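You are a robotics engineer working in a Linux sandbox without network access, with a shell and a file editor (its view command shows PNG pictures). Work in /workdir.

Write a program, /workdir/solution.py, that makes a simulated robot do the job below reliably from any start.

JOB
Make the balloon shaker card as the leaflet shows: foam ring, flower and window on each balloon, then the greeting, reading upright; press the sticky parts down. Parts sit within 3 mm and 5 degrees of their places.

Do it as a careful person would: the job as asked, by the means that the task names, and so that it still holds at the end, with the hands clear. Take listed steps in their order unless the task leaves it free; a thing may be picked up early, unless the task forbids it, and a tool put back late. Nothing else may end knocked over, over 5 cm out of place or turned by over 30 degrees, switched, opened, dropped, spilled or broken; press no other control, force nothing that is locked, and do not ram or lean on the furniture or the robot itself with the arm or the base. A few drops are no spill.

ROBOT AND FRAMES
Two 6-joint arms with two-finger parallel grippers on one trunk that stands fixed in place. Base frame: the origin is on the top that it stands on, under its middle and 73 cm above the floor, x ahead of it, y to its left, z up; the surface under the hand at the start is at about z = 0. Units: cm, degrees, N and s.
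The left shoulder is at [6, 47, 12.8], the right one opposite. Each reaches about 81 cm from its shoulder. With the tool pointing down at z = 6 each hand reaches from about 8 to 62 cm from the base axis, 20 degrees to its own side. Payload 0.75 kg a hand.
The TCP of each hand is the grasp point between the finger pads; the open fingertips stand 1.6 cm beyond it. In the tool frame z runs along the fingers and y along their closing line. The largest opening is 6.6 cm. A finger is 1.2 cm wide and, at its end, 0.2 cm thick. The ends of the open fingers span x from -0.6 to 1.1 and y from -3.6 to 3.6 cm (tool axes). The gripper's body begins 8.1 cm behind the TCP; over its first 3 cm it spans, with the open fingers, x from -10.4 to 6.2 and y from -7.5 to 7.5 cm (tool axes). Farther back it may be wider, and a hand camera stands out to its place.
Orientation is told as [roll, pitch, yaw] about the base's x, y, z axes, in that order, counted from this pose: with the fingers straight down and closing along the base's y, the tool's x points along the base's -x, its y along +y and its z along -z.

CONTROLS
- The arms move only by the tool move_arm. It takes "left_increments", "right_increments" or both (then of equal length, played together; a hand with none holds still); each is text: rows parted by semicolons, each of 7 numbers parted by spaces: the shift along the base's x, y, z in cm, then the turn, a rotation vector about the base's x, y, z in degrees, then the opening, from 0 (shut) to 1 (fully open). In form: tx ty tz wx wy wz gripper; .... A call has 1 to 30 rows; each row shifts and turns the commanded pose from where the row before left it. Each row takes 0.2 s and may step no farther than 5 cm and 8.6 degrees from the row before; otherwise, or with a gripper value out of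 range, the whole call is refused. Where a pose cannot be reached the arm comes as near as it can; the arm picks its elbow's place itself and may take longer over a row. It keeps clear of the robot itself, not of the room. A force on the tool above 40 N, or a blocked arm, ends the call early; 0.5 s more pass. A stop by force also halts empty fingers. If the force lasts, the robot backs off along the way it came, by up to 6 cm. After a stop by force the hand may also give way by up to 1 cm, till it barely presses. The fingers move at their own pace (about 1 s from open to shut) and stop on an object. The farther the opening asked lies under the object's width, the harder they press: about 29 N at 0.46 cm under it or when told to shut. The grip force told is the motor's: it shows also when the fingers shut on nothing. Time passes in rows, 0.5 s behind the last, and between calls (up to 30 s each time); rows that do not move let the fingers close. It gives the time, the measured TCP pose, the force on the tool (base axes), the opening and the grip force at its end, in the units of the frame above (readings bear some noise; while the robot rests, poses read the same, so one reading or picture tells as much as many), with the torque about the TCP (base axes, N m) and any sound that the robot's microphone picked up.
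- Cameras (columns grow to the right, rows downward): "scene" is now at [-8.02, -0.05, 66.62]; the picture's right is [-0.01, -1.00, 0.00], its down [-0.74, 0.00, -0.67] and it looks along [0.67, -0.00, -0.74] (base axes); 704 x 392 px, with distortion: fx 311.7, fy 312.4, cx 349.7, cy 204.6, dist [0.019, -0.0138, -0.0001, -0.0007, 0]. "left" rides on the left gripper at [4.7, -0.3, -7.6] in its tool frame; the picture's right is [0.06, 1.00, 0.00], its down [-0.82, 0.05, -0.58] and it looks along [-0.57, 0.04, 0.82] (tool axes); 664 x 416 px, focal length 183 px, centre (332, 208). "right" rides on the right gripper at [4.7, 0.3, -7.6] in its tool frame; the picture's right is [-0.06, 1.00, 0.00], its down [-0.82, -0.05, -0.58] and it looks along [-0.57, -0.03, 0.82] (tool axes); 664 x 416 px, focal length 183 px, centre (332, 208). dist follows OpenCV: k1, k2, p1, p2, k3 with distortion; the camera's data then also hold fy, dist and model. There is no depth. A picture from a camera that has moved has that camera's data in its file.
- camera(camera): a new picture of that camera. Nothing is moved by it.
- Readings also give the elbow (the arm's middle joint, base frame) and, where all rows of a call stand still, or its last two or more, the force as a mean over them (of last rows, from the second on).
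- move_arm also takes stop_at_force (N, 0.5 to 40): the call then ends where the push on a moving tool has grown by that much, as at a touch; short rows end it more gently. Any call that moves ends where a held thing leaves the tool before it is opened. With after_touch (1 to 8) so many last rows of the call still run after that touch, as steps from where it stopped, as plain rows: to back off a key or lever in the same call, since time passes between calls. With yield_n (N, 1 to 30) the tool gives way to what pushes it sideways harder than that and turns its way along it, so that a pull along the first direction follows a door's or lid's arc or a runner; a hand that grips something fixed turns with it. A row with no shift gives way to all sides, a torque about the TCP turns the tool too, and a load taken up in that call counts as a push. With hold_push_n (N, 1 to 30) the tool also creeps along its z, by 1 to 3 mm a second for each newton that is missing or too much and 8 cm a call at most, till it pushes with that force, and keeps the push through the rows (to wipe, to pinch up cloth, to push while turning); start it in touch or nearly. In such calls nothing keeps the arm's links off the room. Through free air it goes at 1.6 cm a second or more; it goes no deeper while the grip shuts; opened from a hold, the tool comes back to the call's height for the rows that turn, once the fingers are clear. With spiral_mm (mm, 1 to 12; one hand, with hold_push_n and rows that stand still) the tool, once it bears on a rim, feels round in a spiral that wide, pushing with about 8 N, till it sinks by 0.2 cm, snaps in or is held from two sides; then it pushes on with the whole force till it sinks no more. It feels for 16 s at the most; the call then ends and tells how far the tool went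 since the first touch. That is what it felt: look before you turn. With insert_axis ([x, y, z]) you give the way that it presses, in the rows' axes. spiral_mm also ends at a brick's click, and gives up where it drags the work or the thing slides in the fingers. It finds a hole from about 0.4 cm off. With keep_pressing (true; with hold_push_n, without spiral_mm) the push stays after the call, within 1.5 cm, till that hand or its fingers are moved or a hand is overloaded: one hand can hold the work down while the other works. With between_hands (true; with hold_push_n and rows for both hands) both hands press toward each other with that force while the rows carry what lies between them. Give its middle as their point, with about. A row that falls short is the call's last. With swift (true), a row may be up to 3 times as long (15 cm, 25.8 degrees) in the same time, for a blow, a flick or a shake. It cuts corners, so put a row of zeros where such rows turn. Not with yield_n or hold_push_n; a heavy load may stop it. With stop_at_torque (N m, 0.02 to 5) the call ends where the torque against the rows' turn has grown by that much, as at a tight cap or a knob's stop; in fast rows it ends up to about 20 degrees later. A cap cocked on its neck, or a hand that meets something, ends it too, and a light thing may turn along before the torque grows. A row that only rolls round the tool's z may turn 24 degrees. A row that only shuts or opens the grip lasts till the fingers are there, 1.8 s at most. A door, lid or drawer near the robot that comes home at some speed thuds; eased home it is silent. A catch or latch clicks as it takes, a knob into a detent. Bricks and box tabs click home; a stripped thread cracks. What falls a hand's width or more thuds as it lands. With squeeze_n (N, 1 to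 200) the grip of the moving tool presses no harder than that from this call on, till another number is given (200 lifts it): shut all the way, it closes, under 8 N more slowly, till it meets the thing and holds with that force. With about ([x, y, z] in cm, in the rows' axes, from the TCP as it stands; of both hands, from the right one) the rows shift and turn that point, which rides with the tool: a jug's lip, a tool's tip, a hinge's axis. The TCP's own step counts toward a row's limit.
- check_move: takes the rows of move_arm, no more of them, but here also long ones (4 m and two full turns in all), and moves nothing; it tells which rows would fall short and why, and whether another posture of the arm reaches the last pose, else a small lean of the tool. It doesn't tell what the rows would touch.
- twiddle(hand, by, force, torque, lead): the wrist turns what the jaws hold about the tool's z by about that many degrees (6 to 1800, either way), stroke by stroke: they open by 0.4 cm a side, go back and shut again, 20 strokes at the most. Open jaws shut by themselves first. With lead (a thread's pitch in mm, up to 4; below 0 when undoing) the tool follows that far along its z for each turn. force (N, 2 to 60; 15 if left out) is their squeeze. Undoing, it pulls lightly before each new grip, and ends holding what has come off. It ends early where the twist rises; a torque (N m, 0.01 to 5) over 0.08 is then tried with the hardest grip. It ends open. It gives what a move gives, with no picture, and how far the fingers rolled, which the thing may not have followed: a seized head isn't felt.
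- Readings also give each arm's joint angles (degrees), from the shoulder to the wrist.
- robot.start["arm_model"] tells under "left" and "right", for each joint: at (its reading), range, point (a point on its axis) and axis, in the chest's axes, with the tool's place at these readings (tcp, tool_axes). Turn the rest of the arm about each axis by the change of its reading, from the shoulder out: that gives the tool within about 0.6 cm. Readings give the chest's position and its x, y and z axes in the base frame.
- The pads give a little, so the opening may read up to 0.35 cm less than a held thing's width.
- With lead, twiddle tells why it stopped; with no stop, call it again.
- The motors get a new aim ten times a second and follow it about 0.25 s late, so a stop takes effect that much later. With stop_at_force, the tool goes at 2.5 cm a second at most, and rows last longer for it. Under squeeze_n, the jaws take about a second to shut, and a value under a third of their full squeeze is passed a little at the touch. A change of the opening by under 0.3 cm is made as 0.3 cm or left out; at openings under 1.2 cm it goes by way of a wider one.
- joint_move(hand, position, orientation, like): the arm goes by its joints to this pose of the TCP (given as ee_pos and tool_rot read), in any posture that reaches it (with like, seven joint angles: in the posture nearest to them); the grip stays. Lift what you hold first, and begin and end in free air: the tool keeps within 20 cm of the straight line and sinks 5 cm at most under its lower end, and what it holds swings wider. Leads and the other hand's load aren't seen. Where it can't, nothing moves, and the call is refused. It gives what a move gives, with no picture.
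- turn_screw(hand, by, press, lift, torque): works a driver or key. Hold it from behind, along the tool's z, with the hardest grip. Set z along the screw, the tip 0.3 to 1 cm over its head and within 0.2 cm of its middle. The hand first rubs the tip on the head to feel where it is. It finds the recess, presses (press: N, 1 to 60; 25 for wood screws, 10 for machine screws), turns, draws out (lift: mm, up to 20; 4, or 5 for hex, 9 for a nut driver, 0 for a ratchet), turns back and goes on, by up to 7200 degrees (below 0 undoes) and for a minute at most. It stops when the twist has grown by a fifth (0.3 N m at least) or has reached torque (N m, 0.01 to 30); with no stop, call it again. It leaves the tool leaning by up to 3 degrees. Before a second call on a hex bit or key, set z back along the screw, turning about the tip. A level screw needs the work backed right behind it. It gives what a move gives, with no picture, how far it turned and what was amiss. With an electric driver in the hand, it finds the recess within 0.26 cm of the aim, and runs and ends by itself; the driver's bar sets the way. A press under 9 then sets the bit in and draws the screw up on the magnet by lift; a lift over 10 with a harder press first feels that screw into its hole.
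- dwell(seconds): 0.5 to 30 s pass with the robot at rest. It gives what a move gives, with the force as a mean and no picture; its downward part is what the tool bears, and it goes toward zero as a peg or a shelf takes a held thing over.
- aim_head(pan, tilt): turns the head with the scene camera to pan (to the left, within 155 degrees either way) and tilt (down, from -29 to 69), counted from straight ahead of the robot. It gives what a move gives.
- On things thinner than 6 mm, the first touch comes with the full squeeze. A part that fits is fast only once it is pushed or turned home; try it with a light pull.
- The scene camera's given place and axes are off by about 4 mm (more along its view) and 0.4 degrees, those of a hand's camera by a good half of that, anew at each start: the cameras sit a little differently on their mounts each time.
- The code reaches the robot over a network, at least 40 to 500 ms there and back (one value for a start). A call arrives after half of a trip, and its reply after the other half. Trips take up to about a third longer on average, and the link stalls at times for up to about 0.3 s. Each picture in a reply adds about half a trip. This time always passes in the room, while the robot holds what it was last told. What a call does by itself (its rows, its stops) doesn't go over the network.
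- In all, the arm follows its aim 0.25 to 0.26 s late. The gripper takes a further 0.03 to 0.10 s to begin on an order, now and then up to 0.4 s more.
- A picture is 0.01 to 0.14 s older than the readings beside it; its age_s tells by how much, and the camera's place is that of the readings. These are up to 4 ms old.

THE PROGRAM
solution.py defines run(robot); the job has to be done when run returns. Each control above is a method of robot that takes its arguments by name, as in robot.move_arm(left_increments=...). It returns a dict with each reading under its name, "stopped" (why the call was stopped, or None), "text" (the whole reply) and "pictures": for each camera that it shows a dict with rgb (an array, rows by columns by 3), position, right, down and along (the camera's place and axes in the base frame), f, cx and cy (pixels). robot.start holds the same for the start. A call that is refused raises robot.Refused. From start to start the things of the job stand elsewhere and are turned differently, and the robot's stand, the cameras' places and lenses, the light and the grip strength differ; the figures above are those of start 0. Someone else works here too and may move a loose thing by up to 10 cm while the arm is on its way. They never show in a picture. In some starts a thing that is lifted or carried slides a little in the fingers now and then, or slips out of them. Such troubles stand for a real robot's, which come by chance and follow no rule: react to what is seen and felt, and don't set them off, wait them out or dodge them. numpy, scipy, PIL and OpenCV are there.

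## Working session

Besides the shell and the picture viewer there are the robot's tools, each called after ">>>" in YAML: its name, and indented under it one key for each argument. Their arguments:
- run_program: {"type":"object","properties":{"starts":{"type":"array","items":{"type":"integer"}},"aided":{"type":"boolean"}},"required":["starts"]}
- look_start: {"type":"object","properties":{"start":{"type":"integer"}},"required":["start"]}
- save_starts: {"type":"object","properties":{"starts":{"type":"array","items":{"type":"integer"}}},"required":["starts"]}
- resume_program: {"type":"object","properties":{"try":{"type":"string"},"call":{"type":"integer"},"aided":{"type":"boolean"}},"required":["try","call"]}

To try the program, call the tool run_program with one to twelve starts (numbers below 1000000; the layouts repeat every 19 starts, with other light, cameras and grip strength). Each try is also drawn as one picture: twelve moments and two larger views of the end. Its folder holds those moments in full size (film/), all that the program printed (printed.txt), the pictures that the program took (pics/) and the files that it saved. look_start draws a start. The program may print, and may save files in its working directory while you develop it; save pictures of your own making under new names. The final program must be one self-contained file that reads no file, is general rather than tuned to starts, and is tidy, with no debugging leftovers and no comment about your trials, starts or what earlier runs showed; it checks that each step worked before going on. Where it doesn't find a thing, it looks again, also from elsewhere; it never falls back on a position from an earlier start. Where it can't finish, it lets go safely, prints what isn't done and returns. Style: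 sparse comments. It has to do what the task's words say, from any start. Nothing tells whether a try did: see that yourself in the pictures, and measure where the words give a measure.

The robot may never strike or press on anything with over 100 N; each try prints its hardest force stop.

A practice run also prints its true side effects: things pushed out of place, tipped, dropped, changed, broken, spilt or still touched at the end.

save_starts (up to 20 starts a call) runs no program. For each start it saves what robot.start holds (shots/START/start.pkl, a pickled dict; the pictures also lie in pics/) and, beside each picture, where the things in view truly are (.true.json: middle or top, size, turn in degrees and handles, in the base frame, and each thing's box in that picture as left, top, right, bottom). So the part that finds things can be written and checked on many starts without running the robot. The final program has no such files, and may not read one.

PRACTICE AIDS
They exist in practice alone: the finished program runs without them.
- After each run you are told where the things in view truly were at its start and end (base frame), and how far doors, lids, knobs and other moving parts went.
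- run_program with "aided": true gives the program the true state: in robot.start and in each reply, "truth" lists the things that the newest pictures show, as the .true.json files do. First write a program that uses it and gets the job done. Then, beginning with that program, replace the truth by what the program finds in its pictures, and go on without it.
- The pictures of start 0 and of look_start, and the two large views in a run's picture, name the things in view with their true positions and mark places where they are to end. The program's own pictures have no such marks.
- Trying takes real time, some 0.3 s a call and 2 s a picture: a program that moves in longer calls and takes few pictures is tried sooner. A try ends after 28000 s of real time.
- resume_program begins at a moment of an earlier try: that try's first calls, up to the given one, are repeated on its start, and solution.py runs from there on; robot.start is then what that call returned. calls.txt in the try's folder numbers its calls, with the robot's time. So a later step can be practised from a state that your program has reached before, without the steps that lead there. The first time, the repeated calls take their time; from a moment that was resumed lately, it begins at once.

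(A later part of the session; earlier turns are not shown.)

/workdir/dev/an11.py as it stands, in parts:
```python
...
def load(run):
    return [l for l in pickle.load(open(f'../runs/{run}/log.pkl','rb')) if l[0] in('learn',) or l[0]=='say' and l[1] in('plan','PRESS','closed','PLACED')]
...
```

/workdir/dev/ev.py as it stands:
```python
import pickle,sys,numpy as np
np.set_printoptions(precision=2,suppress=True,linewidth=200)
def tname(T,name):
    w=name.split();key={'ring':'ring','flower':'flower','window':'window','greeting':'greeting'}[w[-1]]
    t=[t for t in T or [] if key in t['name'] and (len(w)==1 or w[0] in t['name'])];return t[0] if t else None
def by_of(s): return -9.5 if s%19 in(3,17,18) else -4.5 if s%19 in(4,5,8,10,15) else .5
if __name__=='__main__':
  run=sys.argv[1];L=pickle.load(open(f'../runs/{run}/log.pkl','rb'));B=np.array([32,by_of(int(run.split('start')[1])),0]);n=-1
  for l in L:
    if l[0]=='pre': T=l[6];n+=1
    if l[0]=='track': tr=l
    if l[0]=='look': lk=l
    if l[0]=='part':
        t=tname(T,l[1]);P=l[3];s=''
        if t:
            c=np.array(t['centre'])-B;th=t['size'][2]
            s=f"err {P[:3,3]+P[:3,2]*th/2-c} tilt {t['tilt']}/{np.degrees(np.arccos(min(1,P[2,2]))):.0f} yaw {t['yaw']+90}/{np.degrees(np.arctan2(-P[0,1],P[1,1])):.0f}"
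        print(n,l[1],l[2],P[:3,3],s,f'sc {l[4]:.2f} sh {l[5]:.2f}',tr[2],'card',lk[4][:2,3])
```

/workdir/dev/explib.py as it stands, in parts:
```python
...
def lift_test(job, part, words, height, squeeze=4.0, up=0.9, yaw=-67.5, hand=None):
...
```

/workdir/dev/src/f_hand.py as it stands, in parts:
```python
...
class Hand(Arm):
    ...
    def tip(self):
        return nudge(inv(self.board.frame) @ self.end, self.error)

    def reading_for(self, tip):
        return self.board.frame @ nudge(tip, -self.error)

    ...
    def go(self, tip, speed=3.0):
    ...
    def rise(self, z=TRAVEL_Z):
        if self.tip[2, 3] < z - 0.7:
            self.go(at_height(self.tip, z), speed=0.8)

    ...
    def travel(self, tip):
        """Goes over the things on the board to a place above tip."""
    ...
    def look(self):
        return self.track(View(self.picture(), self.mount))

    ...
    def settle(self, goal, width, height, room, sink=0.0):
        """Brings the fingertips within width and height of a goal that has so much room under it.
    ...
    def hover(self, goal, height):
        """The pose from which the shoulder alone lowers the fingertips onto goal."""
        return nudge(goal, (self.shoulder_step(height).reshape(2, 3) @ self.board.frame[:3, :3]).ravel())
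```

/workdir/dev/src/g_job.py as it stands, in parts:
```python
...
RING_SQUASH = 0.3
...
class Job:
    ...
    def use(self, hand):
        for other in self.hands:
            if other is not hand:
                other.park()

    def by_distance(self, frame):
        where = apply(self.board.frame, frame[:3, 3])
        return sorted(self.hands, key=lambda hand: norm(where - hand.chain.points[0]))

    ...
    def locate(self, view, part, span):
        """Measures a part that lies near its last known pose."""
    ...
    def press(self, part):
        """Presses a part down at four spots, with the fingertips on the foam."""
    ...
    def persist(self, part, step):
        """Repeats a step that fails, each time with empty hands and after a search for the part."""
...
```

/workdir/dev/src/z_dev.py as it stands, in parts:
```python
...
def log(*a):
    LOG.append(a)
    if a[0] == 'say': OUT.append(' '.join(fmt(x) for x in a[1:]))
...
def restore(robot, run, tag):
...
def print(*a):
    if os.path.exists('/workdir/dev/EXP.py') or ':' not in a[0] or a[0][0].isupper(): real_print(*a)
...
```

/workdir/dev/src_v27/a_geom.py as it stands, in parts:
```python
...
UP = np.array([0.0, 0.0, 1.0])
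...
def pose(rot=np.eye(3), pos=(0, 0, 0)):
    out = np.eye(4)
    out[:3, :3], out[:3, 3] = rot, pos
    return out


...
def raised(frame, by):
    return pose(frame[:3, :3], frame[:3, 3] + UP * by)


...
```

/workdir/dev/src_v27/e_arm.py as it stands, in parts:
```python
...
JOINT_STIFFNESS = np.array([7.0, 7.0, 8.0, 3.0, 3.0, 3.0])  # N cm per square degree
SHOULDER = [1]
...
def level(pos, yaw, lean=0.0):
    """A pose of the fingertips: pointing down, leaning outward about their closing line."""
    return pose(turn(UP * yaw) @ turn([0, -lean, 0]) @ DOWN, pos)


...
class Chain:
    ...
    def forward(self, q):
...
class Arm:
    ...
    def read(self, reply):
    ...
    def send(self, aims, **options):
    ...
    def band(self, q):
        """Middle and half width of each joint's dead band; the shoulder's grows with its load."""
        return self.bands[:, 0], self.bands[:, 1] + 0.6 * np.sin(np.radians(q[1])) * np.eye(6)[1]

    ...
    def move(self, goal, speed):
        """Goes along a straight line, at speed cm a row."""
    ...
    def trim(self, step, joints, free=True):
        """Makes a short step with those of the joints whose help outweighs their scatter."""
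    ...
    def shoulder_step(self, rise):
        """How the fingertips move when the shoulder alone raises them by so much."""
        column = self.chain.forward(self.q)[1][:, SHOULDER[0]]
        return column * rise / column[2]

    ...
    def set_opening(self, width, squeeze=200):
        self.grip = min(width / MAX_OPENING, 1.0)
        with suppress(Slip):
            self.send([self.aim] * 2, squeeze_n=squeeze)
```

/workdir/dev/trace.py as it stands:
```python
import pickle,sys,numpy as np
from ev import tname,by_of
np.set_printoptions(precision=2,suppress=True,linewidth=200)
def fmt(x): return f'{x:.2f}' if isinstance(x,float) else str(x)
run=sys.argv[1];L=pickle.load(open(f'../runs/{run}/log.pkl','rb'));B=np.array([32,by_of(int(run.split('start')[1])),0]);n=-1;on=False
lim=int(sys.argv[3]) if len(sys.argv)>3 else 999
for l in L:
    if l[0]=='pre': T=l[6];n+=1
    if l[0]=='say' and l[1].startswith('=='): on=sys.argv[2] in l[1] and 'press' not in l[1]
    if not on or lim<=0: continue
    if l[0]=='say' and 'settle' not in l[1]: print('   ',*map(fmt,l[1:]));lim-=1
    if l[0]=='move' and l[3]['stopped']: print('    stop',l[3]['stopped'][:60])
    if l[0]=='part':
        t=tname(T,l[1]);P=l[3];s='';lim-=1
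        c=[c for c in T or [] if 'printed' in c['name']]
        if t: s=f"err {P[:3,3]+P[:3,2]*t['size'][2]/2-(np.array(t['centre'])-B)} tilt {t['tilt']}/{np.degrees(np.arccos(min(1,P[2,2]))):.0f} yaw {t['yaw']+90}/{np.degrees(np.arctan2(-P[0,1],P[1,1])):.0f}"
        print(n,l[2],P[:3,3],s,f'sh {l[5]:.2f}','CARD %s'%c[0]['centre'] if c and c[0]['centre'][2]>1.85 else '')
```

```bash
cd /workdir/dev; cat > EXP.py <<'E'
exec(open('/workdir/dev/explib.py').read())
job = restore(robot, '033_start308', 'mount teal window 476')
P = {p.name: p for p in job.board.parts}
w = P['pink window']; W = ('pink', 'large', 'printed')
lift_test(job, w, W, -0.13, up=0.8)
lift_test(job, w, W, -0.13, up=0.8, yaw=-10)
E
python3 trace.py 033_start308 "teal window" 30
```

```text
    == mount teal window 476
    plan teal window left -67.50 8.00 -0.05 [ 0.05 -0.13 -0.22] 6.20 0.00 1
113 lie [ 1.5 23.5  2.6] err [-0.   -0.   -0.05] tilt 0/0 yaw 0.0/-0 sh 1.00 
114 lie [ 1.5  23.49  2.6 ] err [-0.   -0.01 -0.05] tilt 0/0 yaw 0.0/-0 sh 1.00 
    closed 4.96
115 held [ 1.63 23.4   6.08] err [0.03 0.   0.03] tilt 0/0 yaw 0.0/-67 sh 0.99 
    DROPPED teal window 0.68
    TROUBLE teal window it has slipped from the fingers
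    == search teal window 494
    search teal window [ 0.19 -0.51  5.76] 0.98 [0.48 3.89 2.42]
118 astray [0.49 3.87 2.42] err [-0.01  0.07 -0.03] tilt 0/0 yaw -4.0/-0 sh 1.00 
    == mount teal window 503
    plan teal window right 45.00 4.00 -89.99 [ 0.23  0.23 -0.16] 6.20 0.00 263
119 astray [0.49 3.84 2.42] err [-0.01  0.04 -0.03] tilt 0/0 yaw -4.0/-0 sh 1.00 
120 astray [0.49 3.84 2.42] err [-0.01  0.04 -0.03] tilt 0/0 yaw -4.0/-0 sh 1.00 
    closed 4.90
121 held [0.32 3.92 3.35] err [0.02 0.02 0.  ] tilt 0/0 yaw 1.0/-45 sh 0.96 
122 held [-0.04 -0.79  6.  ] err [-0.04  0.01 -0.05] tilt 1/1 yaw 90.0/45 sh 0.98 
123 held [ 0.13 -0.54  3.2 ] err [-0.07 -0.04 -0.05] tilt 0/0 yaw 91.0/45 sh 0.97 
124 held [ 0.1  -0.63  2.77] err [ 0.   -0.03  0.02] tilt 0/0 yaw 91.0/45 sh 0.85 
    down [-0.02 -0.05 -0.07 -0.41  0.21 -0.21]
125 lie [ 0.13 -0.6   2.3 ] err [ 0.03  0.   -0.15] tilt 0/0 yaw 91.0/0 sh 0.77 
    PLACED teal window 0.09 0.00
```

>>> resume_program:
  try: "033_start308"
  call: 476
  aided: true

```text
start 308: the program ran to its end; ended at 1199 s after 35 calls; force stops 0; side effects: none; picture: runs/035_start308/film.png
truly, at the start (base frame, cm): large sticky foam ring middle [33.5, 10.5, 2.9], turned -90.0 degrees; gold flower charm middle [25.5, 26.0, 2.8], turned -90.0 degrees; pink balloon window middle [33.5, -28.0, 2.7], turned -90.0 degrees; medium sticky foam ring middle [25.5, -19.5, 2.9], turned -90.0 degrees; purple flower charm middle [33.5, -35.0, 2.8], turned -90.0 degrees; teal balloon window middle [33.5, 19.0, 2.7], turned -90.0 degrees; small sticky foam ring middle [25.5, 18.0, 2.9], turned -90.0 degrees; red flower charm middle [33.5, 26.0, 2.8], turned -90.0 degrees; orange balloon window middle [33.5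, -19.5, 2.7], turned -90.0 degrees; blue greeting strip middle [25.5, -30.7, 2.8], turned -90.0 degrees; printed balloon card middle [29.2, -4.5, 1.8], turned -90.0 degrees; shaker card board middle [32.0, -4.5, 1.4], turned -90.0 degrees; shaker card leaflet middle [57.6, -2.0, 13.3], turned -94.0 degrees
truly, at the end (base frame, cm): large sticky foam ring middle [31.3, 1.0, 2.4], turned -90.0 degrees; gold flower charm middle [31.2, 0.6, 2.3], turned -135.0 degrees; pink balloon window middle [31.3, 1.1, 2.7], turned -89.0 degrees; medium sticky foam ring middle [32.2, -5.0, 2.4], turned -91.0 degrees; purple flower charm middle [32.1, -5.3, 2.3], turned -90.0 degrees; teal balloon window middle [33.5, 19.0, 2.7], turned -90.0 degrees; small sticky foam ring middle [30.8, -10.1, 2.4], turned -88.0 degrees; red flower charm middle [30.8, -10.4, 2.3], turned -91.0 degrees; orange balloon window middle [33.5, -19.5, 2.7], turned -90.0 degrees; blue greeting strip middle [25.5, -30.7, 2.8], turned -90.0 degrees; printed balloon card middle [29.3, -4.3, 2.1], turned -90.0 degrees; shaker card board middle [32.0, -4.5, 1.4], turned -90.0 degrees; shaker card leaflet middle [57.6, -2.0, 13.3], turned -94.0 degrees
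gripped pink window tip [-0.85  5.45  2.13] w 5.75 F [ 2.56 -4.33 -0.47] [('large ', [31.3, 0.8, 2.1], -90.0, 0), ('pink b', [31.2, 0.9, 2.4], -89.0, 0), ('printe', [29.2, -4.5, 1.8], -90.0, 0)]
   lifted tip [-0.86  5.47  2.85] w 5.75 F [ 3.1 -6.2  0.8] [('large ', [31.3, 0.8, 2.8], -90.0, 3), ('pink b', [31.2, 0.9, 3.1], -89.0, 3), ('printe', [29.2, -4.4, 2.3], -90.0, 3)]
   let go tip [-0.92  5.66  4.1 ] w 6.56 F [  8.7 -14.1   0.7] [('large ', [31.3, 0.9, 2.3], -90.0, 1), ('pink b', [31.2, 1.0, 2.6], -89.0, 1), ('printe', [29.2, -4.3, 1.9], -90.0, 1)]
gripped pink window tip [-0.73  5.48  2.1 ] w 5.71 F [ 2.08 -2.64 -0.22] [('large ', [31.2, 0.9, 2.3], -90.0, 1), ('pink b', [31.2, 1.0, 2.6], -89.0, 1), ('printe', [29.2, -4.3, 1.9], -90.0, 1)]
   lifted tip [-0.57  5.41  2.67] w 5.71 F [  7.9 -13.2   0.5] [('large ', [31.4, 0.8, 2.9], -90.0, 1), ('pink b', [31.3, 0.9, 3.2], -89.0, 1), ('printe', [29.3, -4.4, 2.5], -90.0, 1)]
   let go tip [-0.54  5.57  4.49] w 6.60 F [  7.6 -11.8   1.4] [('large ', [31.3, 1.0, 2.4], -90.0, 0), ('pink b', [31.3, 1.1, 2.7], -89.0, 0), ('printe', [29.3, -4.3, 2.1], -90.0, 0)]
```

```bash
cd /workdir/dev; cat > EXP.py <<'E'
exec(open('/workdir/dev/explib.py').read())
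job = restore(robot, '031_start212', 'mount large ring 4')
P = {p.name: p for p in job.board.parts}
g = P['greeting']; W = ('greeting', 'printed')
job.persist(g, job.mount)
lift_test(job, g, W, 0.08, yaw=90)
job.persist(g, job.mount)
job.persist(g, job.press)
lift_test(job, g, W, 0.08, yaw=90)
E
grep -E "plan greeting" ../runs/031_start212/say.txt
```

```text
plan greeting right 90.00 0.00 0.00 [0.   0.   0.07] 3.00 0.00 1
```

>>> resume_program:
  try: "031_start212"
  call: 4
  aided: true

```text
start 212: the program ran to its end; ended at 176 s after 82 calls; force stops 0; side effects: none; picture: runs/036_start212/film.png
truly, at the start (base frame, cm): large sticky foam ring middle [33.5, 5.5, 2.9], turned -90.0 degrees; gold flower charm middle [25.5, 21.0, 2.8], turned -90.0 degrees; pink balloon window middle [33.5, -33.0, 2.7], turned -90.0 degrees; medium sticky foam ring middle [25.5, -24.5, 2.9], turned -90.0 degrees; purple flower charm middle [33.5, -40.0, 2.8], turned -90.0 degrees; teal balloon window middle [33.5, 14.0, 2.7], turned -90.0 degrees; small sticky foam ring middle [25.5, 13.0, 2.9], turned -90.0 degrees; red flower charm middle [33.5, 21.0, 2.8], turned -90.0 degrees; orange balloon window middle [33.5, -24.5, 2.7], turned -90.0 degrees; blue greeting strip middle [25.5, -35.7, 2.8], turned -90.0 degrees; yellow t-shirt middle [33.5, 41.6, 2.8], its own corners (two of the hem, then the upper outer ends) [[39.8, 39.8, 0.2], [36.9, 48.5, 0.2], [33.9, 51.2, 0.1], [37.9, 33.4, 0.1]], the middle of its top edge [23.5, 43.7, 0.2], 21% lying open; printed balloon card middle [29.2, -9.5, 1.8], turned -90.0 degrees; shaker card board middle [32.0, -9.5, 1.4], turned -90.0 degrees; die sandwich leaflet middle [60.8, 78.6, 13.3],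 turned -90.0 degrees
truly, at the end (base frame, cm): large sticky foam ring middle [33.5, 5.5, 2.9], turned -90.0 degrees; gold flower charm middle [25.5, 21.0, 2.8], turned -90.0 degrees; pink balloon window middle [33.5, -33.0, 2.7], turned -90.0 degrees; medium sticky foam ring middle [25.5, -24.5, 2.9], turned -90.0 degrees; purple flower charm middle [33.5, -40.0, 2.8], turned -90.0 degrees; teal balloon window middle [33.5, 14.0, 2.7], turned -90.0 degrees; small sticky foam ring middle [25.5, 13.0, 2.9], turned -90.0 degrees; red flower charm middle [33.5, 21.0, 2.8], turned -90.0 degrees; blue greeting strip middle [24.8, -9.5, 2.0], turned -90.0 degrees; printed balloon card middle [29.2, -9.5, 1.8], turned -90.0 degrees; shaker card board middle [32.0, -9.5, 1.4], turned -90.0 degrees; yellow t-shirt middle [33.5, 41.6, 2.8], its own corners (two of the hem, then the upper outer ends) [[39.8, 39.8, 0.2], [36.9, 48.5, 0.2], [33.9, 51.2, 0.1], [37.9, 33.4, 0.1]], the middle of its top edge [23.5, 43.7, 0.2], 21% lying open; shaker card leaflet middle [59.2, -4.3, 13.3], turned -93.0 degrees
gripped greeting tip [-7.18 -0.09  2.05] w 1.78 F [ 0.14  0.59 -0.22] [('blue g', [24.8, -9.6, 2.0], -90.0, 0), ('printe', [29.2, -9.5, 1.8], -90.0, 0)]
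   lifted tip [-7.21 -0.07  2.46] w 0.00 F [-0.9 -1.7 -1.4] [('blue g', [24.8, -9.6, 2.0], -90.0, 0), ('printe', [29.2, -9.5, 1.8], -90.0, 0)]
   let go tip [-7.37  0.07  4.37] w 2.59 F [-1.2  0.8 -2.4] [('blue g', [24.8, -9.6, 2.0], -90.0, 0), ('printe', [29.2, -9.5, 1.8], -90.0, 0)]
gripped greeting tip [-7.22 -0.08  1.92] w 1.78 F [ 1.92  4.85 -0.26] [('blue g', [24.8, -9.6, 2.0], -90.0, 0), ('printe', [29.2, -9.5, 1.8], -90.0, 0)]
   lifted tip [-7.23 -0.06  2.85] w 1.78 F [-0.6 -1.8 -2.4] [('blue g', [24.8, -9.6, 2.9], -90.0, 0), ('printe', [29.2, -9.5, 1.8], -90.0, 0)]
   let go tip [-7.32 -0.04  4.37] w 2.55 F [ 2.9  1.1 -0.9] [('blue g', [24.8, -9.5, 2.0], -90.0, 0), ('printe', [29.2, -9.5, 1.8], -90.0, 0)]
```

```bash
cd /workdir/dev; cat ../runs/036_start212/say.txt; python3 - <<'E'
import pickle,numpy as np
np.set_printoptions(precision=2,suppress=True,linewidth=200)
L=pickle.load(open('../runs/036_start212/log.pkl','rb'))
on=False
for l in L:
    if l[0]=='say' and l[1].startswith('== press'): on=True
    if on and l[0]=='move':
        r=l[3];s=l[1]
        print(r['clock'],np.array(r[s+'_ee_pos']),r[s+'_gripper_width'],r.get(s+'_mean force'),r[s+'_wrist_force'],r.get('sound'))
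    if on and l[0]=='say': print(l[1:])
E
ls ../runs/036_start212/pics
```

```text
== mount greeting 4
plan greeting right 90.00 0.00 0.00 [0.   0.   0.07] 3.00 0.00 1
  settle [0.02 0.1  0.   0.47 0.15 0.24] 0.97
  settle [ 0.02  0.   -0.    0.07  0.3  -0.09] 0.08
closed 1.78
  settle [ 0.01  0.04  0.   -0.02  0.08 -0.11] 0.42
  settle [ 0.01 -0.02  0.   -0.13  0.02 -0.12] -0.02
  settle [-0.04  0.03  0.   -0.01  0.04  0.25] 0.38
  settle [-0.04  0.05 -0.    0.03  0.06  0.24] 0.02
down [-0.06  0.07 -0.07  0.03  0.12  0.27]
PLACED greeting 0.08 0.23
  settle [-0.12 -0.24  0.    0.23 -0.23 -0.26] 1.05
  settle [ 0.03  0.06 -0.    0.82 -0.58  0.02] 0.93
  settle [ 0.03  0.06  0.    0.83 -0.54 -0.  ] 0.37
  settle [ 0.08  0.1  -0.    0.9  -0.67 -0.01] 0.10
  settle [ 0.01  0.04  0.    0.75 -0.5  -0.01] 0.14
== mount greeting 46
== press greeting 46
  settle [ 0.14  0.2   0.   -0.09 -0.17  0.37] 1.25
  settle [ 0.14  0.3   0.    0.13 -0.24  0.37] 0.36
  settle [-0.04 -0.09 -0.   -0.86  0.26  0.27] 0.38
  settle [-0.02 -0.03  0.   -0.73  0.29  0.27] 0.16
  settle [ 0.09  0.04  0.   -0.45  0.    0.07] 0.14
  settle [ 0.02 -0.06 -0.   -0.92  0.19  0.17] 0.08
PRESS greeting 23.22
  settle [ 0.04 -0.05  0.   -0.11  0.03 -0.01] 1.43
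  settle [ 0.1  -0.01  0.    0.06 -0.06 -0.02] 0.25
  settle [ 0.09  0.02  0.   -0.09 -0.18 -0.12] 0.13
  settle [ 0.1   0.07 -0.   -0.05 -0.11 -0.12] 0.05
  settle [-0.06 -0.16 -0.   -0.55  0.2  -0.22] 0.05
  settle [-0.    0.01 -0.   -0.15  0.1  -0.22] 0.06
PRESS greeting 20.78
  settle [-0.07  0.06  0.    0.14  0.19  0.18] 1.03
  settle [-0.11  0.02  0.    0.05  0.33  0.15] 0.30
  settle [-0.08  0.03  0.    0.08  0.21  0.15] 0.33
  settle [-0.06 -0.01 -0.   -0.02  0.11  0.14] 0.03
('== press greeting 46',)
93.1 [25.44 -9.39  6.02] 2.59 None [1.3, 5.1, -0.3] None
95.6 [25.4  -9.48  5.02] 2.59 None [2.7, 3.8, -2.1] None
97.1 [25.38 -9.47  5.03] 6.22 [0.63, 2.12, -2.41] [-0.2, 2.4, -1.9] None
('  settle', array([ 0.14,  0.2 ,  0.  , -0.09, -0.17,  0.37]), np.float64(1.2484788533196416))
100.5 [25.31 -9.71  4.14] 6.22 None [-2.0, -0.8, -1.2] None
('  settle', array([ 0.14,  0.3 ,  0.  ,  0.13, -0.24,  0.37]), np.float64(0.3608294070433833))
103.1 [25.48 -9.34  4.16] 6.22 None [2.7, 6.1, -0.1] None
('  settle', array([-0.04, -0.09, -0.  , -0.86,  0.26,  0.27]), np.float64(0.3788076196874335))
105.6 [25.44 -9.44  3.94] 6.22 None [0.3, -1.3, -1.7] None
('  settle', array([-0.02, -0.03,  0.  , -0.73,  0.29,  0.27]), np.float64(0.1592119059316741))
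108.1 [25.33 -9.5   3.92] 6.22 None [-3.3, -4.7, -1.9] None
('  settle', array([ 0.09,  0.04,  0.  , -0.45,  0.  ,  0.07]), np.float64(0.14032999951359226))
110.5 [25.39 -9.44  3.86] 6.22 None [-0.1, -1.5, -2.0] None
('  settle', array([ 0.02, -0.06, -0.  , -0.92,  0.19,  0.17]), np.float64(0.0798793382758407))
114.0 [25.3  -9.57  3.75] 6.14 [3.82, 7.55, 23.22] [4.1, 7.6, 23.5] None
115.4 [25.27 -9.57  3.76] 6.22 None [-3.3, -6.0, -4.2] None
('PRESS', 'greeting', np.float64(23.22))
118.5 [25.21 -9.72  5.78] 6.22 None [1.0, 1.5, -1.0] None
121.0 [25.52 -9.2   5.23] 6.22 None [2.5, 5.5, -1.1] None
122.6 [25.47 -9.2   5.21] 2.07 [3.53, 6.41, 0.58] [3.4, 6.2, 0.8] None
('  settle', array([ 0.04, -0.05,  0.  , -0.11,  0.03, -0.01]), np.float64(1.434726194397502))
125.8 [25.33 -9.42  4.02] 2.07 None [-2.1, -3.5, -1.9] None
('  settle', array([ 0.1 , -0.01,  0.  ,  0.06, -0.06, -0.02]), np.float64(0.24766792717765052))
128.3 [25.33 -9.48  3.9 ] 2.07 None [-1.4, -1.4, -1.5] None
('  settle', array([ 0.09,  0.02,  0.  , -0.09, -0.18, -0.12]), np.float64(0.12835498589102246))
130.9 [25.3  -9.55  3.82] 2.07 None [0.6, 2.7, -0.4] None
('  settle', array([ 0.1 ,  0.07, -0.  , -0.05, -0.11, -0.12]), np.float64(0.04849137351416477))
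133.5 [25.46 -9.33  3.82] 2.07 None [0.7, 3.0, -2.1] None
('  settle', array([-0.06, -0.16, -0.  , -0.55,  0.2 , -0.22]), np.float64(0.04716371723793644))
136.0 [25.4  -9.49  3.83] 2.07 None [-1.4, -2.8, -3.0] None
('  settle', array([-0.  ,  0.01, -0.  , -0.15,  0.1 , -0.22]), np.float64(0.05773367836581356))
139.5 [25.34 -9.61  3.7 ] 2.04 [0.63, 1.74, 20.78] [0.6, 1.9, 20.6] None
140.9 [25.34 -9.61  3.7 ] 2.07 None [1.2, 3.3, -1.1] None
('PRESS', 'greeting', np.float64(20.78))
144.0 [25.29 -9.65  5.74] 2.07 None [2.3, 3.4, -1.5] None
150.4 [25.19 -9.8   5.75] 2.07 None [1.9, 2.8, -0.8] None
151.8 [25.16 -9.78  5.76] 2.55 [1.35, 3.22, -0.73] [2.2, 4.5, -1.2] None
154.5 [25.2  -9.72  4.51] 2.55 None [-3.1, -5.1, -1.4] None
('  settle', array([-0.07,  0.06,  0.  ,  0.14,  0.19,  0.18]), np.float64(1.0311720680654295))
157.5 [25.17 -9.81  3.78] 2.55 None [-3.9, -7.2, -2.8] None
('  settle', array([-0.11,  0.02,  0.  ,  0.05,  0.33,  0.15]), np.float64(0.2976645903809536))
160.0 [25.15 -9.81  3.81] 2.55 None [1.5, 1.0, -0.5] None
('  settle', array([-0.08,  0.03,  0.  ,  0.08,  0.21,  0.15]), np.float64(0.32756471910447615))
162.4 [25.1  -9.84  3.51] 2.55 None [-0.4, -1.7, -2.9] None
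('  settle', array([-0.06, -0.01, -0.  , -0.02,  0.11,  0.14]), np.float64(0.026182980079558327))
164.6 [25.02 -9.84  3.51] 1.78 [1.92, 4.85, -0.26] [0.3, 4.6, -0.4] None
167.7 [25.05 -9.84  4.45] 1.78 None [-0.6, -1.8, -2.4] None
170.9 [25.04 -9.79  3.5 ] 1.78 None [0.5, 0.9, -2.4] None
172.1 [25.   -9.77  3.51] 2.55 [0.89, 1.48, -1.64] [0.3, 1.5, -1.7] None
175.4 [24.99 -9.81  5.99] 2.55 None [2.9, 1.1, -0.9] None
004_scene.json
004_scene.png
008_right.json
008_right.png
011_right.json
011_right.png
014_right.json
014_right.png
020_right.json
020_right.png
023_right.json
023_right.png
027_right.json
027_right.png
029_right.json
029_right.png
033_right.json
033_right.png
040_right.json
040_right.png
049_right.json
049_right.png
053_right.json
053_right.png
058_right.json
058_right.png
059_right.json
059_right.png
064_right.json
064_right.png
079_right.json
079_right.png
091_right.json
091_right.png
096_right.json
096_right.png
102_right.json
102_right.png
104_right.json
104_right.png
109_right.json
109_right.png
110_right.json
110_right.png
```

```bash
cd /workdir; python3 -c "
import cv2,numpy as np
ims=[cv2.resize(cv2.imread(f'runs/036_start212/pics/{n}_right.png')[130:370,172:492],None,fx=2.2,fy=2.2,interpolation=cv2.INTER_CUBIC) for n in ('014','023','102','104')]
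cv2.imwrite('/tmp/a.png',np.vstack([np.hstack(ims[:2]),np.hstack(ims[2:])]))
"
```

```text
(no output)
```

View /tmp/a.png

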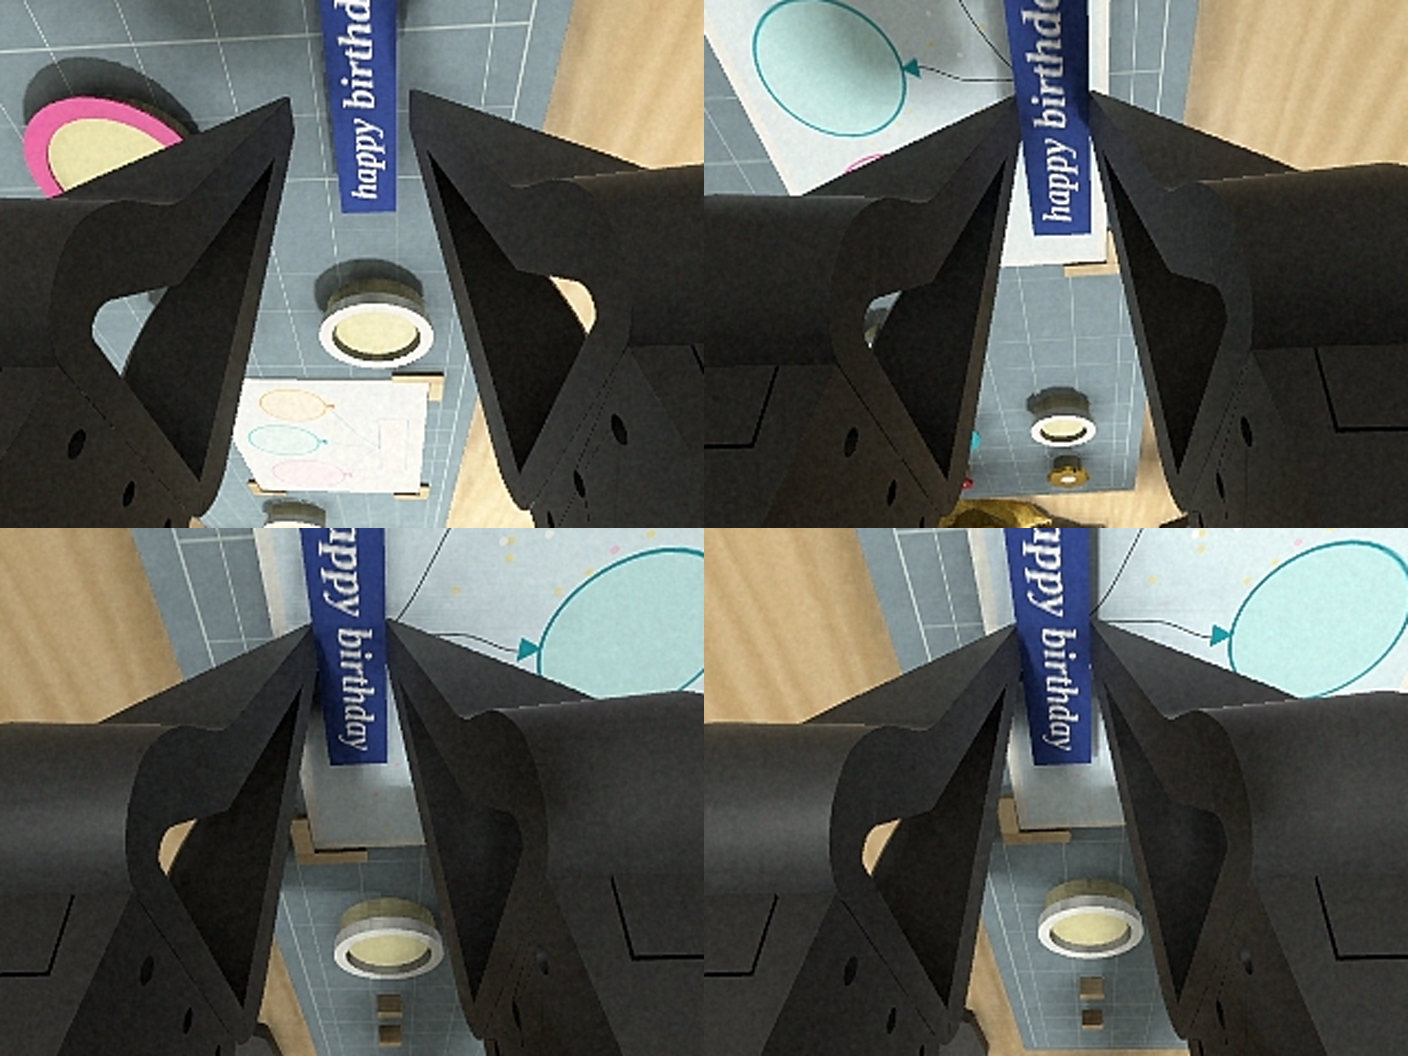

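```bash
cd /workdir/dev; cat > explib.py <<'E'
def T(hand, tag, *words):
    with suppress(Trouble): hand.look()
    print(tag, 'tip', hand.tip[:3,3], 'w %.2f'%hand.width, 'F', hand.force, [(t['name'][:6], t['centre'], t['yaw'], t['tilt']) for t in hand.truth or [] if any(w in t['name'] for w in words)])
def lift_test(job, part, words, height, squeeze=4.0, ups=(0.35, 0.8), yaw=-67.5, hand=None):
    hand = hand or job.by_distance(part.pose)[0]
    job.use(hand)
    def goal(): return level(part.pose[:3,3] + UP*height, yaw*hand.outward)
    hand.travel(goal()); hand.set_opening(min(2*part.half+0.8, 6.6))
    hand.go(hand.hover(goal(), 1.0), speed=1.0)
    job.locate(hand.look(), part, 0.5)
    hand.settle(goal(), 0.1, 0.06, 0.3 if part.kind == 'window' else height)
    hand.set_opening(2*part.half - RING_SQUASH if part.kind=='ring' else 0, squeeze)
    src = hand.tip
    for up in ups:
        with suppress(Trouble): hand.trim(hand.shoulder_step(src[2, 3] + up - hand.tip[2, 3]), SHOULDER)
        T(hand, '   lifted', *words)
    with suppress(Trouble): hand.move(hand.reading_for(raised(src, 0.1)), 0.5)
    hand.set_opening(min(2*part.half+0.8, 6.6)); hand.rise(4.5)
    job.locate(hand.look(), part, 0.8)
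    return hand
def press_at(job, part, opening, yaw, force, hold=1, offset=(0,0,0), hand=None):
    hand = hand or job.by_distance(part.pose)[0]
    job.use(hand)
    def goal(): return level(part.pose[:3, 3] + offset + UP * (part.thick + 0.1), yaw)
    hand.travel(goal()); hand.go(hand.hover(goal(), 1.4), speed=1.5)
    hand.set_opening(opening); hand.look()
    hand.settle(goal(), 0.2, 0.1, 0.1)
    q = hand.q
    levers = -hand.chain.forward(q)[1][2]
    middle, half = hand.band(q)
    slack = np.sign(levers) * half * (np.abs(levers) > 0.15)
    def bear(forces): hand.send([hand.chain.forward(q + middle + levers * f / JOINT_STIFFNESS + slack * min(f / 3, 1))[0] for f in forces])
    bear([*np.linspace(0, force, 7), *[force] * 4])
    hand.robot.dwell(seconds=hold)
    T(hand, f'pressed {part.name} {opening} {offset} {force} {hold}', part.name.split()[0])
    bear(np.linspace(force, 0, 4))
    hand.rise(4.2)
E
cat > EXP.py <<'E'
exec(open('/workdir/dev/explib.py').read())
job = restore(robot, '036_start212', 'press greeting 46')
P = {p.name: p for p in job.board.parts}
g = P['greeting']; W = ('greeting', 'printed')
press_at(job, g, 0.0, 0, 14, 5)
lift_test(job, g, W, 0.06, yaw=90)
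press_at(job, g, 0.0, 0, 24, 8)
lift_test(job, g, W, 0.06, yaw=90)
press_at(job, g, 6.6, 0, 24, 8)
press_at(job, g, 4.0, 0, 24, 8)
press_at(job, g, 1.5, 0, 24, 8)
lift_test(job, g, W, 0.06, yaw=90)
E
```

```text
(no output)
```

>>> resume_program:
  try: "036_start212"
  call: 46
  aided: true

```text
start 212: the program ran to its end; ended at 277 s after 79 calls; force stops 1, the hardest at 40 N; side effects: none; picture: runs/037_start212/film.png
truly, at the start (base frame, cm): large sticky foam ring middle [33.5, 5.5, 2.9], turned -90.0 degrees; gold flower charm middle [25.5, 21.0, 2.8], turned -90.0 degrees; pink balloon window middle [33.5, -33.0, 2.7], turned -90.0 degrees; medium sticky foam ring middle [25.5, -24.5, 2.9], turned -90.0 degrees; purple flower charm middle [33.5, -40.0, 2.8], turned -90.0 degrees; teal balloon window middle [33.5, 14.0, 2.7], turned -90.0 degrees; small sticky foam ring middle [25.5, 13.0, 2.9], turned -90.0 degrees; red flower charm middle [33.5, 21.0, 2.8], turned -90.0 degrees; orange balloon window middle [33.5, -24.5, 2.7], turned -90.0 degrees; blue greeting strip middle [25.5, -35.7, 2.8], turned -90.0 degrees; yellow t-shirt middle [33.5, 41.6, 2.8], its own corners (two of the hem, then the upper outer ends) [[39.8, 39.8, 0.2], [36.9, 48.5, 0.2], [33.9, 51.2, 0.1], [37.9, 33.4, 0.1]], the middle of its top edge [23.5, 43.7, 0.2], 21% lying open; printed balloon card middle [29.2, -9.5, 1.8], turned -90.0 degrees; shaker card board middle [32.0, -9.5, 1.4], turned -90.0 degrees; die sandwich leaflet middle [60.8, 78.6, 13.3], turned -90.0 degrees
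truly, at the end (base frame, cm): large sticky foam ring middle [33.5, 5.5, 2.9], turned -90.0 degrees; gold flower charm middle [25.5, 21.0, 2.8], turned -90.0 degrees; pink balloon window middle [33.5, -33.0, 2.7], turned -90.0 degrees; medium sticky foam ring middle [25.5, -24.5, 2.9], turned -90.0 degrees; purple flower charm middle [33.5, -40.0, 2.8], turned -90.0 degrees; teal balloon window middle [33.5, 14.0, 2.7], turned -90.0 degrees; small sticky foam ring middle [25.5, 13.0, 2.9], turned -90.0 degrees; red flower charm middle [33.5, 21.0, 2.8], turned -90.0 degrees; orange balloon window middle [33.5, -24.5, 2.7], turned -90.0 degrees; blue greeting strip middle [24.5, -9.6, 2.2], turned -90.0 degrees; printed balloon card middle [28.9, -9.5, 1.9], turned -90.0 degrees; shaker card board middle [32.0, -9.5, 1.4], turned -90.0 degrees; yellow t-shirt middle [33.5, 41.6, 2.8], its own corners (two of the hem, then the upper outer ends) [[39.8, 39.8, 0.2], [36.9, 48.5, 0.2], [33.9, 51.2, 0.1], [37.9, 33.4, 0.1]], the middle of its top edge [23.5, 43.7, 0.2], 21% lying open; shaker card leaflet middle [59.2, -4.3, 13.3], turned -93.0 degrees
pressed greeting 0.0 (0, 0, 0) 14 5 tip [-7.19 -0.08  2.13] w 0.00 F [ 0.72 -0.33 18.12] [('blue g', [24.8, -9.6, 2.0], -90.0, 0)]
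   lifted tip [-7.13  0.23  2.12] w 1.78 F [-0.3 -1.5 -2.2] [('blue g', [24.8, -9.5, 2.2], -90.0, 1), ('printe', [29.2, -9.5, 2.0], -90.0, 1)]
   lifted tip [-7.17  0.11  2.6 ] w 0.00 F [-0.7 -1.  -1.8] [('blue g', [24.8, -9.5, 2.0], -90.0, 0), ('printe', [29.2, -9.5, 1.8], -90.0, 0)]
pressed greeting 0.0 (0, 0, 0) 24 8 tip [-7.23 -0.22  2.13] w 0.00 F [ 5.22 11.63 35.08] [('blue g', [24.8, -9.6, 2.0], -90.0, 0)]
   lifted tip [-7.16  0.    2.02] w 1.78 F [ 0.2  1.6 -1.8] [('blue g', [24.8, -9.5, 2.2], -90.0, 0), ('printe', [29.2, -9.5, 2.0], -90.0, 0)]
   lifted tip [-6.98  0.19  2.96] w 1.78 F [-0.2 -2.5 -1.4] [('blue g', [24.9, -9.3, 3.0], -90.0, 1), ('printe', [29.3, -9.2, 2.9], -90.0, 1)]
ine 9, in <module>
  File "<string>", line 33, in press_at
  File "<string>", line 32, in bear
  File "solution.py", line 702, in send
    raise (Slip if "held thing" in reply["stopped"] else Trouble)(reply["stopped"])
<run_path>.Trouble: stopped in row 9 (right hand): the force on the tool passed its limit at 40 N (the readings are from after the stop); the commanded pose is now the measured one
```

```bash
cd /workdir/dev; cat > EXP.py <<'E'
exec(open('/workdir/dev/explib.py').read())
job = restore(robot, '036_start212', 'press greeting 46')
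P = {p.name: p for p in job.board.parts}
g = P['greeting']; W = ('greeting', 'printed')
job.press(g)
lift_test(job, g, W, 0.06, yaw=90, ups=(0.3, 0.5))
lift_test(job, g, W, 0.06, yaw=90, ups=(0.3, 0.5))
E
```

```text
(no output)
```

>>> resume_program:
  try: "036_start212"
  call: 46
  aided: true

```text
start 212: the program ran to its end; ended at 191 s after 50 calls; force stops 0; side effects: none; picture: runs/038_start212/film.png
truly, at the start (base frame, cm): large sticky foam ring middle [33.5, 5.5, 2.9], turned -90.0 degrees; gold flower charm middle [25.5, 21.0, 2.8], turned -90.0 degrees; pink balloon window middle [33.5, -33.0, 2.7], turned -90.0 degrees; medium sticky foam ring middle [25.5, -24.5, 2.9], turned -90.0 degrees; purple flower charm middle [33.5, -40.0, 2.8], turned -90.0 degrees; teal balloon window middle [33.5, 14.0, 2.7], turned -90.0 degrees; small sticky foam ring middle [25.5, 13.0, 2.9], turned -90.0 degrees; red flower charm middle [33.5, 21.0, 2.8], turned -90.0 degrees; orange balloon window middle [33.5, -24.5, 2.7], turned -90.0 degrees; blue greeting strip middle [25.5, -35.7, 2.8], turned -90.0 degrees; yellow t-shirt middle [33.5, 41.6, 2.8], its own corners (two of the hem, then the upper outer ends) [[39.8, 39.8, 0.2], [36.9, 48.5, 0.2], [33.9, 51.2, 0.1], [37.9, 33.4, 0.1]], the middle of its top edge [23.5, 43.7, 0.2], 21% lying open; printed balloon card middle [29.2, -9.5, 1.8], turned -90.0 degrees; shaker card board middle [32.0, -9.5, 1.4], turned -90.0 degrees; die sandwich leaflet middle [60.8, 78.6, 13.3], turned -90.0 degrees
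truly, at the end (base frame, cm): large sticky foam ring middle [33.5, 5.5, 2.9], turned -90.0 degrees; gold flower charm middle [25.5, 21.0, 2.8], turned -90.0 degrees; pink balloon window middle [33.5, -33.0, 2.7], turned -90.0 degrees; medium sticky foam ring middle [25.5, -24.5, 2.9], turned -90.0 degrees; purple flower charm middle [33.5, -40.0, 2.8], turned -90.0 degrees; teal balloon window middle [33.5, 14.0, 2.7], turned -90.0 degrees; small sticky foam ring middle [25.5, 13.0, 2.9], turned -90.0 degrees; red flower charm middle [33.5, 21.0, 2.8], turned -90.0 degrees; blue greeting strip middle [24.7, -9.6, 2.0], turned -90.0 degrees; printed balloon card middle [29.2, -9.5, 1.8], turned -90.0 degrees; shaker card board middle [32.0, -9.5, 1.4], turned -90.0 degrees; yellow t-shirt middle [33.5, 41.6, 2.8], its own corners (two of the hem, then the upper outer ends) [[39.8, 39.8, 0.2], [36.9, 48.5, 0.2], [33.9, 51.2, 0.1], [37.9, 33.4, 0.1]], the middle of its top edge [23.5, 43.7, 0.2], 21% lying open; shaker card leaflet middle [59.2, -4.3, 13.3], turned -93.0 degrees
   lifted tip [-7.27  0.1   2.18] w 1.78 F [ 1.2  0.3 -2.6] [('blue g', [24.7, -9.4, 2.3], -90.0, 1), ('printe', [29.2, -9.5, 1.8], -90.0, 0)]
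   lifted tip [-7.25  0.14  2.52] w 1.78 F [ 0.8  1.5 -0.6] [('blue g', [24.8, -9.4, 2.6], -90.0, 1), ('printe', [29.2, -9.5, 1.8], -90.0, 0)]
   lifted tip [-7.28 -0.09  2.05] w 1.78 F [ 0.3  1.9 -2.9] [('blue g', [24.7, -9.5, 2.2], -90.0, 0), ('printe', [29.2, -9.5, 1.8], -90.0, 0)]
   lifted tip [-7.27 -0.04  2.26] w 1.78 F [ 0.   0.7 -2.7] [('blue g', [24.7, -9.5, 2.4], -90.0, 1), ('printe', [29.2, -9.5, 1.8], -90.0, 0)]
```

```bash
cd /workdir/dev; cat > explib.py <<'E'
def T(hand, tag, *words):
    with suppress(Trouble): hand.look()
    out = [(t['name'][:6], t['centre'], t['tilt']) for t in hand.truth or [] if any(w in t['name'] for w in words)]
    print(tag, 'w %.2f'%hand.width, out)
    return {o[0]: o[1] for o in out}
def lift_test(job, part, words, height, squeeze=4.0, up=0.4, yaw=-67.5, hand=None):
    """True if the card follows"""
    hand = hand or job.by_distance(part.pose)[0]
    job.use(hand)
    def goal(): return level(part.pose[:3,3] + UP*height, yaw*hand.outward)
    hand.travel(goal()); hand.set_opening(min(2*part.half+0.8, 6.6))
    hand.go(hand.hover(goal(), 1.0), speed=1.0)
    job.locate(hand.look(), part, 0.5)
    hand.settle(goal(), 0.1, 0.06, 0.3 if part.kind == 'window' else height)
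    hand.set_opening(2*part.half - RING_SQUASH if part.kind=='ring' else 0, squeeze)
    src = hand.tip
    for _ in range(3):
        with suppress(Trouble): hand.trim(hand.shoulder_step(src[2, 3] + up - hand.tip[2, 3]), SHOULDER)
        if hand.tip[2, 3] > src[2, 3] + up - 0.12: break
    t = T(hand, '   lifted', *words)
    with suppress(Trouble): hand.trim(hand.shoulder_step(src[2, 3] + 0.1 - hand.tip[2, 3]), SHOULDER)
    hand.set_opening(min(2*part.half+0.8, 6.6)); hand.rise(4.5)
    job.locate(hand.look(), part, 0.8)
    return t['printe'][2] > 1.85
def press_at(job, part, opening, yaw, force, hold=1, offset=(0,0,0), hand=None):
    hand = hand or job.by_distance(part.pose)[0]
    job.use(hand)
    def goal(): return level(part.pose[:3, 3] + offset + UP * (part.thick + 0.1), yaw)
    hand.travel(goal()); hand.go(hand.hover(goal(), 1.4), speed=1.5)
    hand.set_opening(opening); hand.look()
    hand.settle(goal(), 0.15, 0.1, 0.1)
    q = hand.q
    levers = -hand.chain.forward(q)[1][2]
    middle, half = hand.band(q)
    slack = np.sign(levers) * half * (np.abs(levers) > 0.15)
    def bear(forces): hand.send([hand.chain.forward(q + middle + levers * f / JOINT_STIFFNESS + slack * min(f / 3, 1))[0] for f in forces])
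    bear([*np.linspace(0, force, 7), *[force] * 3])
    if hold > 1: hand.robot.dwell(seconds=hold - 1)
    print(f'pressed {part.name} open {opening} {offset} force {force} hold {hold}', hand.force)
    bear(np.linspace(force, 0, 4))
    hand.rise(4.2)
E
cat > EXP.py <<'E'
exec(open('/workdir/dev/explib.py').read())
job = restore(robot, '036_start212', 'press greeting 46')
P = {p.name: p for p in job.board.parts}
g = P['greeting']; W = ('greeting', 'printed')
for opening, force, hold in [(6.2, 14, 8), (2.0, 14, 8), (0, 5, 1), (0, 14, 1), (0, 14, 3), (0, 14, 8)]:
    press_at(job, g, opening, 0, force, hold)
    if lift_test(job, g, W, 0.06, yaw=90): break
E
```

```text
(no output)
```

>>> resume_program:
  try: "036_start212"
  call: 46
  aided: true

```text
start 212: the program ran to its end; ended at 153 s after 26 calls; force stops 0; side effects: none; picture: runs/039_start212/film.png
truly, at the start (base frame, cm): large sticky foam ring middle [33.5, 5.5, 2.9], turned -90.0 degrees; gold flower charm middle [25.5, 21.0, 2.8], turned -90.0 degrees; pink balloon window middle [33.5, -33.0, 2.7], turned -90.0 degrees; medium sticky foam ring middle [25.5, -24.5, 2.9], turned -90.0 degrees; purple flower charm middle [33.5, -40.0, 2.8], turned -90.0 degrees; teal balloon window middle [33.5, 14.0, 2.7], turned -90.0 degrees; small sticky foam ring middle [25.5, 13.0, 2.9], turned -90.0 degrees; red flower charm middle [33.5, 21.0, 2.8], turned -90.0 degrees; orange balloon window middle [33.5, -24.5, 2.7], turned -90.0 degrees; blue greeting strip middle [25.5, -35.7, 2.8], turned -90.0 degrees; yellow t-shirt middle [33.5, 41.6, 2.8], its own corners (two of the hem, then the upper outer ends) [[39.8, 39.8, 0.2], [36.9, 48.5, 0.2], [33.9, 51.2, 0.1],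 [37.9, 33.4, 0.1]], the middle of its top edge [23.5, 43.7, 0.2], 21% lying open; printed balloon card middle [29.2, -9.5, 1.8], turned -90.0 degrees; shaker card board middle [32.0, -9.5, 1.4], turned -90.0 degrees; die sandwich leaflet middle [60.8, 78.6, 13.3], turned -90.0 degrees
truly, at the end (base frame, cm): large sticky foam ring middle [33.5, 5.5, 2.9], turned -90.0 degrees; gold flower charm middle [25.5, 21.0, 2.8], turned -90.0 degrees; pink balloon window middle [33.5, -33.0, 2.7], turned -90.0 degrees; medium sticky foam ring middle [25.5, -24.5, 2.9], turned -90.0 degrees; purple flower charm middle [33.5, -40.0, 2.8], turned -90.0 degrees; teal balloon window middle [33.5, 14.0, 2.7], turned -90.0 degrees; small sticky foam ring middle [25.5, 13.0, 2.9], turned -90.0 degrees; red flower charm middle [33.5, 21.0, 2.8], turned -90.0 degrees; blue greeting strip middle [24.8, -9.5, 2.0], turned -90.0 degrees; printed balloon card middle [29.2, -9.5, 1.8], turned -90.0 degrees; shaker card board middle [32.0, -9.5, 1.4], turned -90.0 degrees; yellow t-shirt middle [33.5, 41.6, 2.8], its own corners (two of the hem, then the upper outer ends) [[39.8, 39.8, 0.2], [36.9, 48.5, 0.2], [33.9, 51.2, 0.1], [37.9, 33.4, 0.1]], the middle of its top edge [23.5, 43.7, 0.2], 21% lying open; shaker card leaflet middle [59.2, -4.3, 13.3], turned -93.0 degrees
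pressed greeting open 6.2 (0, 0, 0) force 14 hold 8 [ 0.33  0.84 19.55]
   lifted w 1.78 [('blue g', [24.9, -9.5, 2.5], 2), ('printe', [29.2, -9.4, 2.2], 2)]
```

```bash
cd /workdir/dev; cat > EXP.py <<'E'
exec(open('/workdir/dev/explib.py').read())
job = restore(robot, '036_start212', 'press greeting 46')
P = {p.name: p for p in job.board.parts}
g = P['greeting']; W = ('greeting', 'printed')
for opening, force, hold in [(6.2, 2, 8), (6.2, 14, 1), (6.2, 14, 2), (6.2, 14, 3), (6.2, 14, 5), (6.2, 14, 8)]:
    press_at(job, g, opening, 0, force, hold)
    if lift_test(job, g, W, 0.06, yaw=90): break
E
```

```text
(no output)
```

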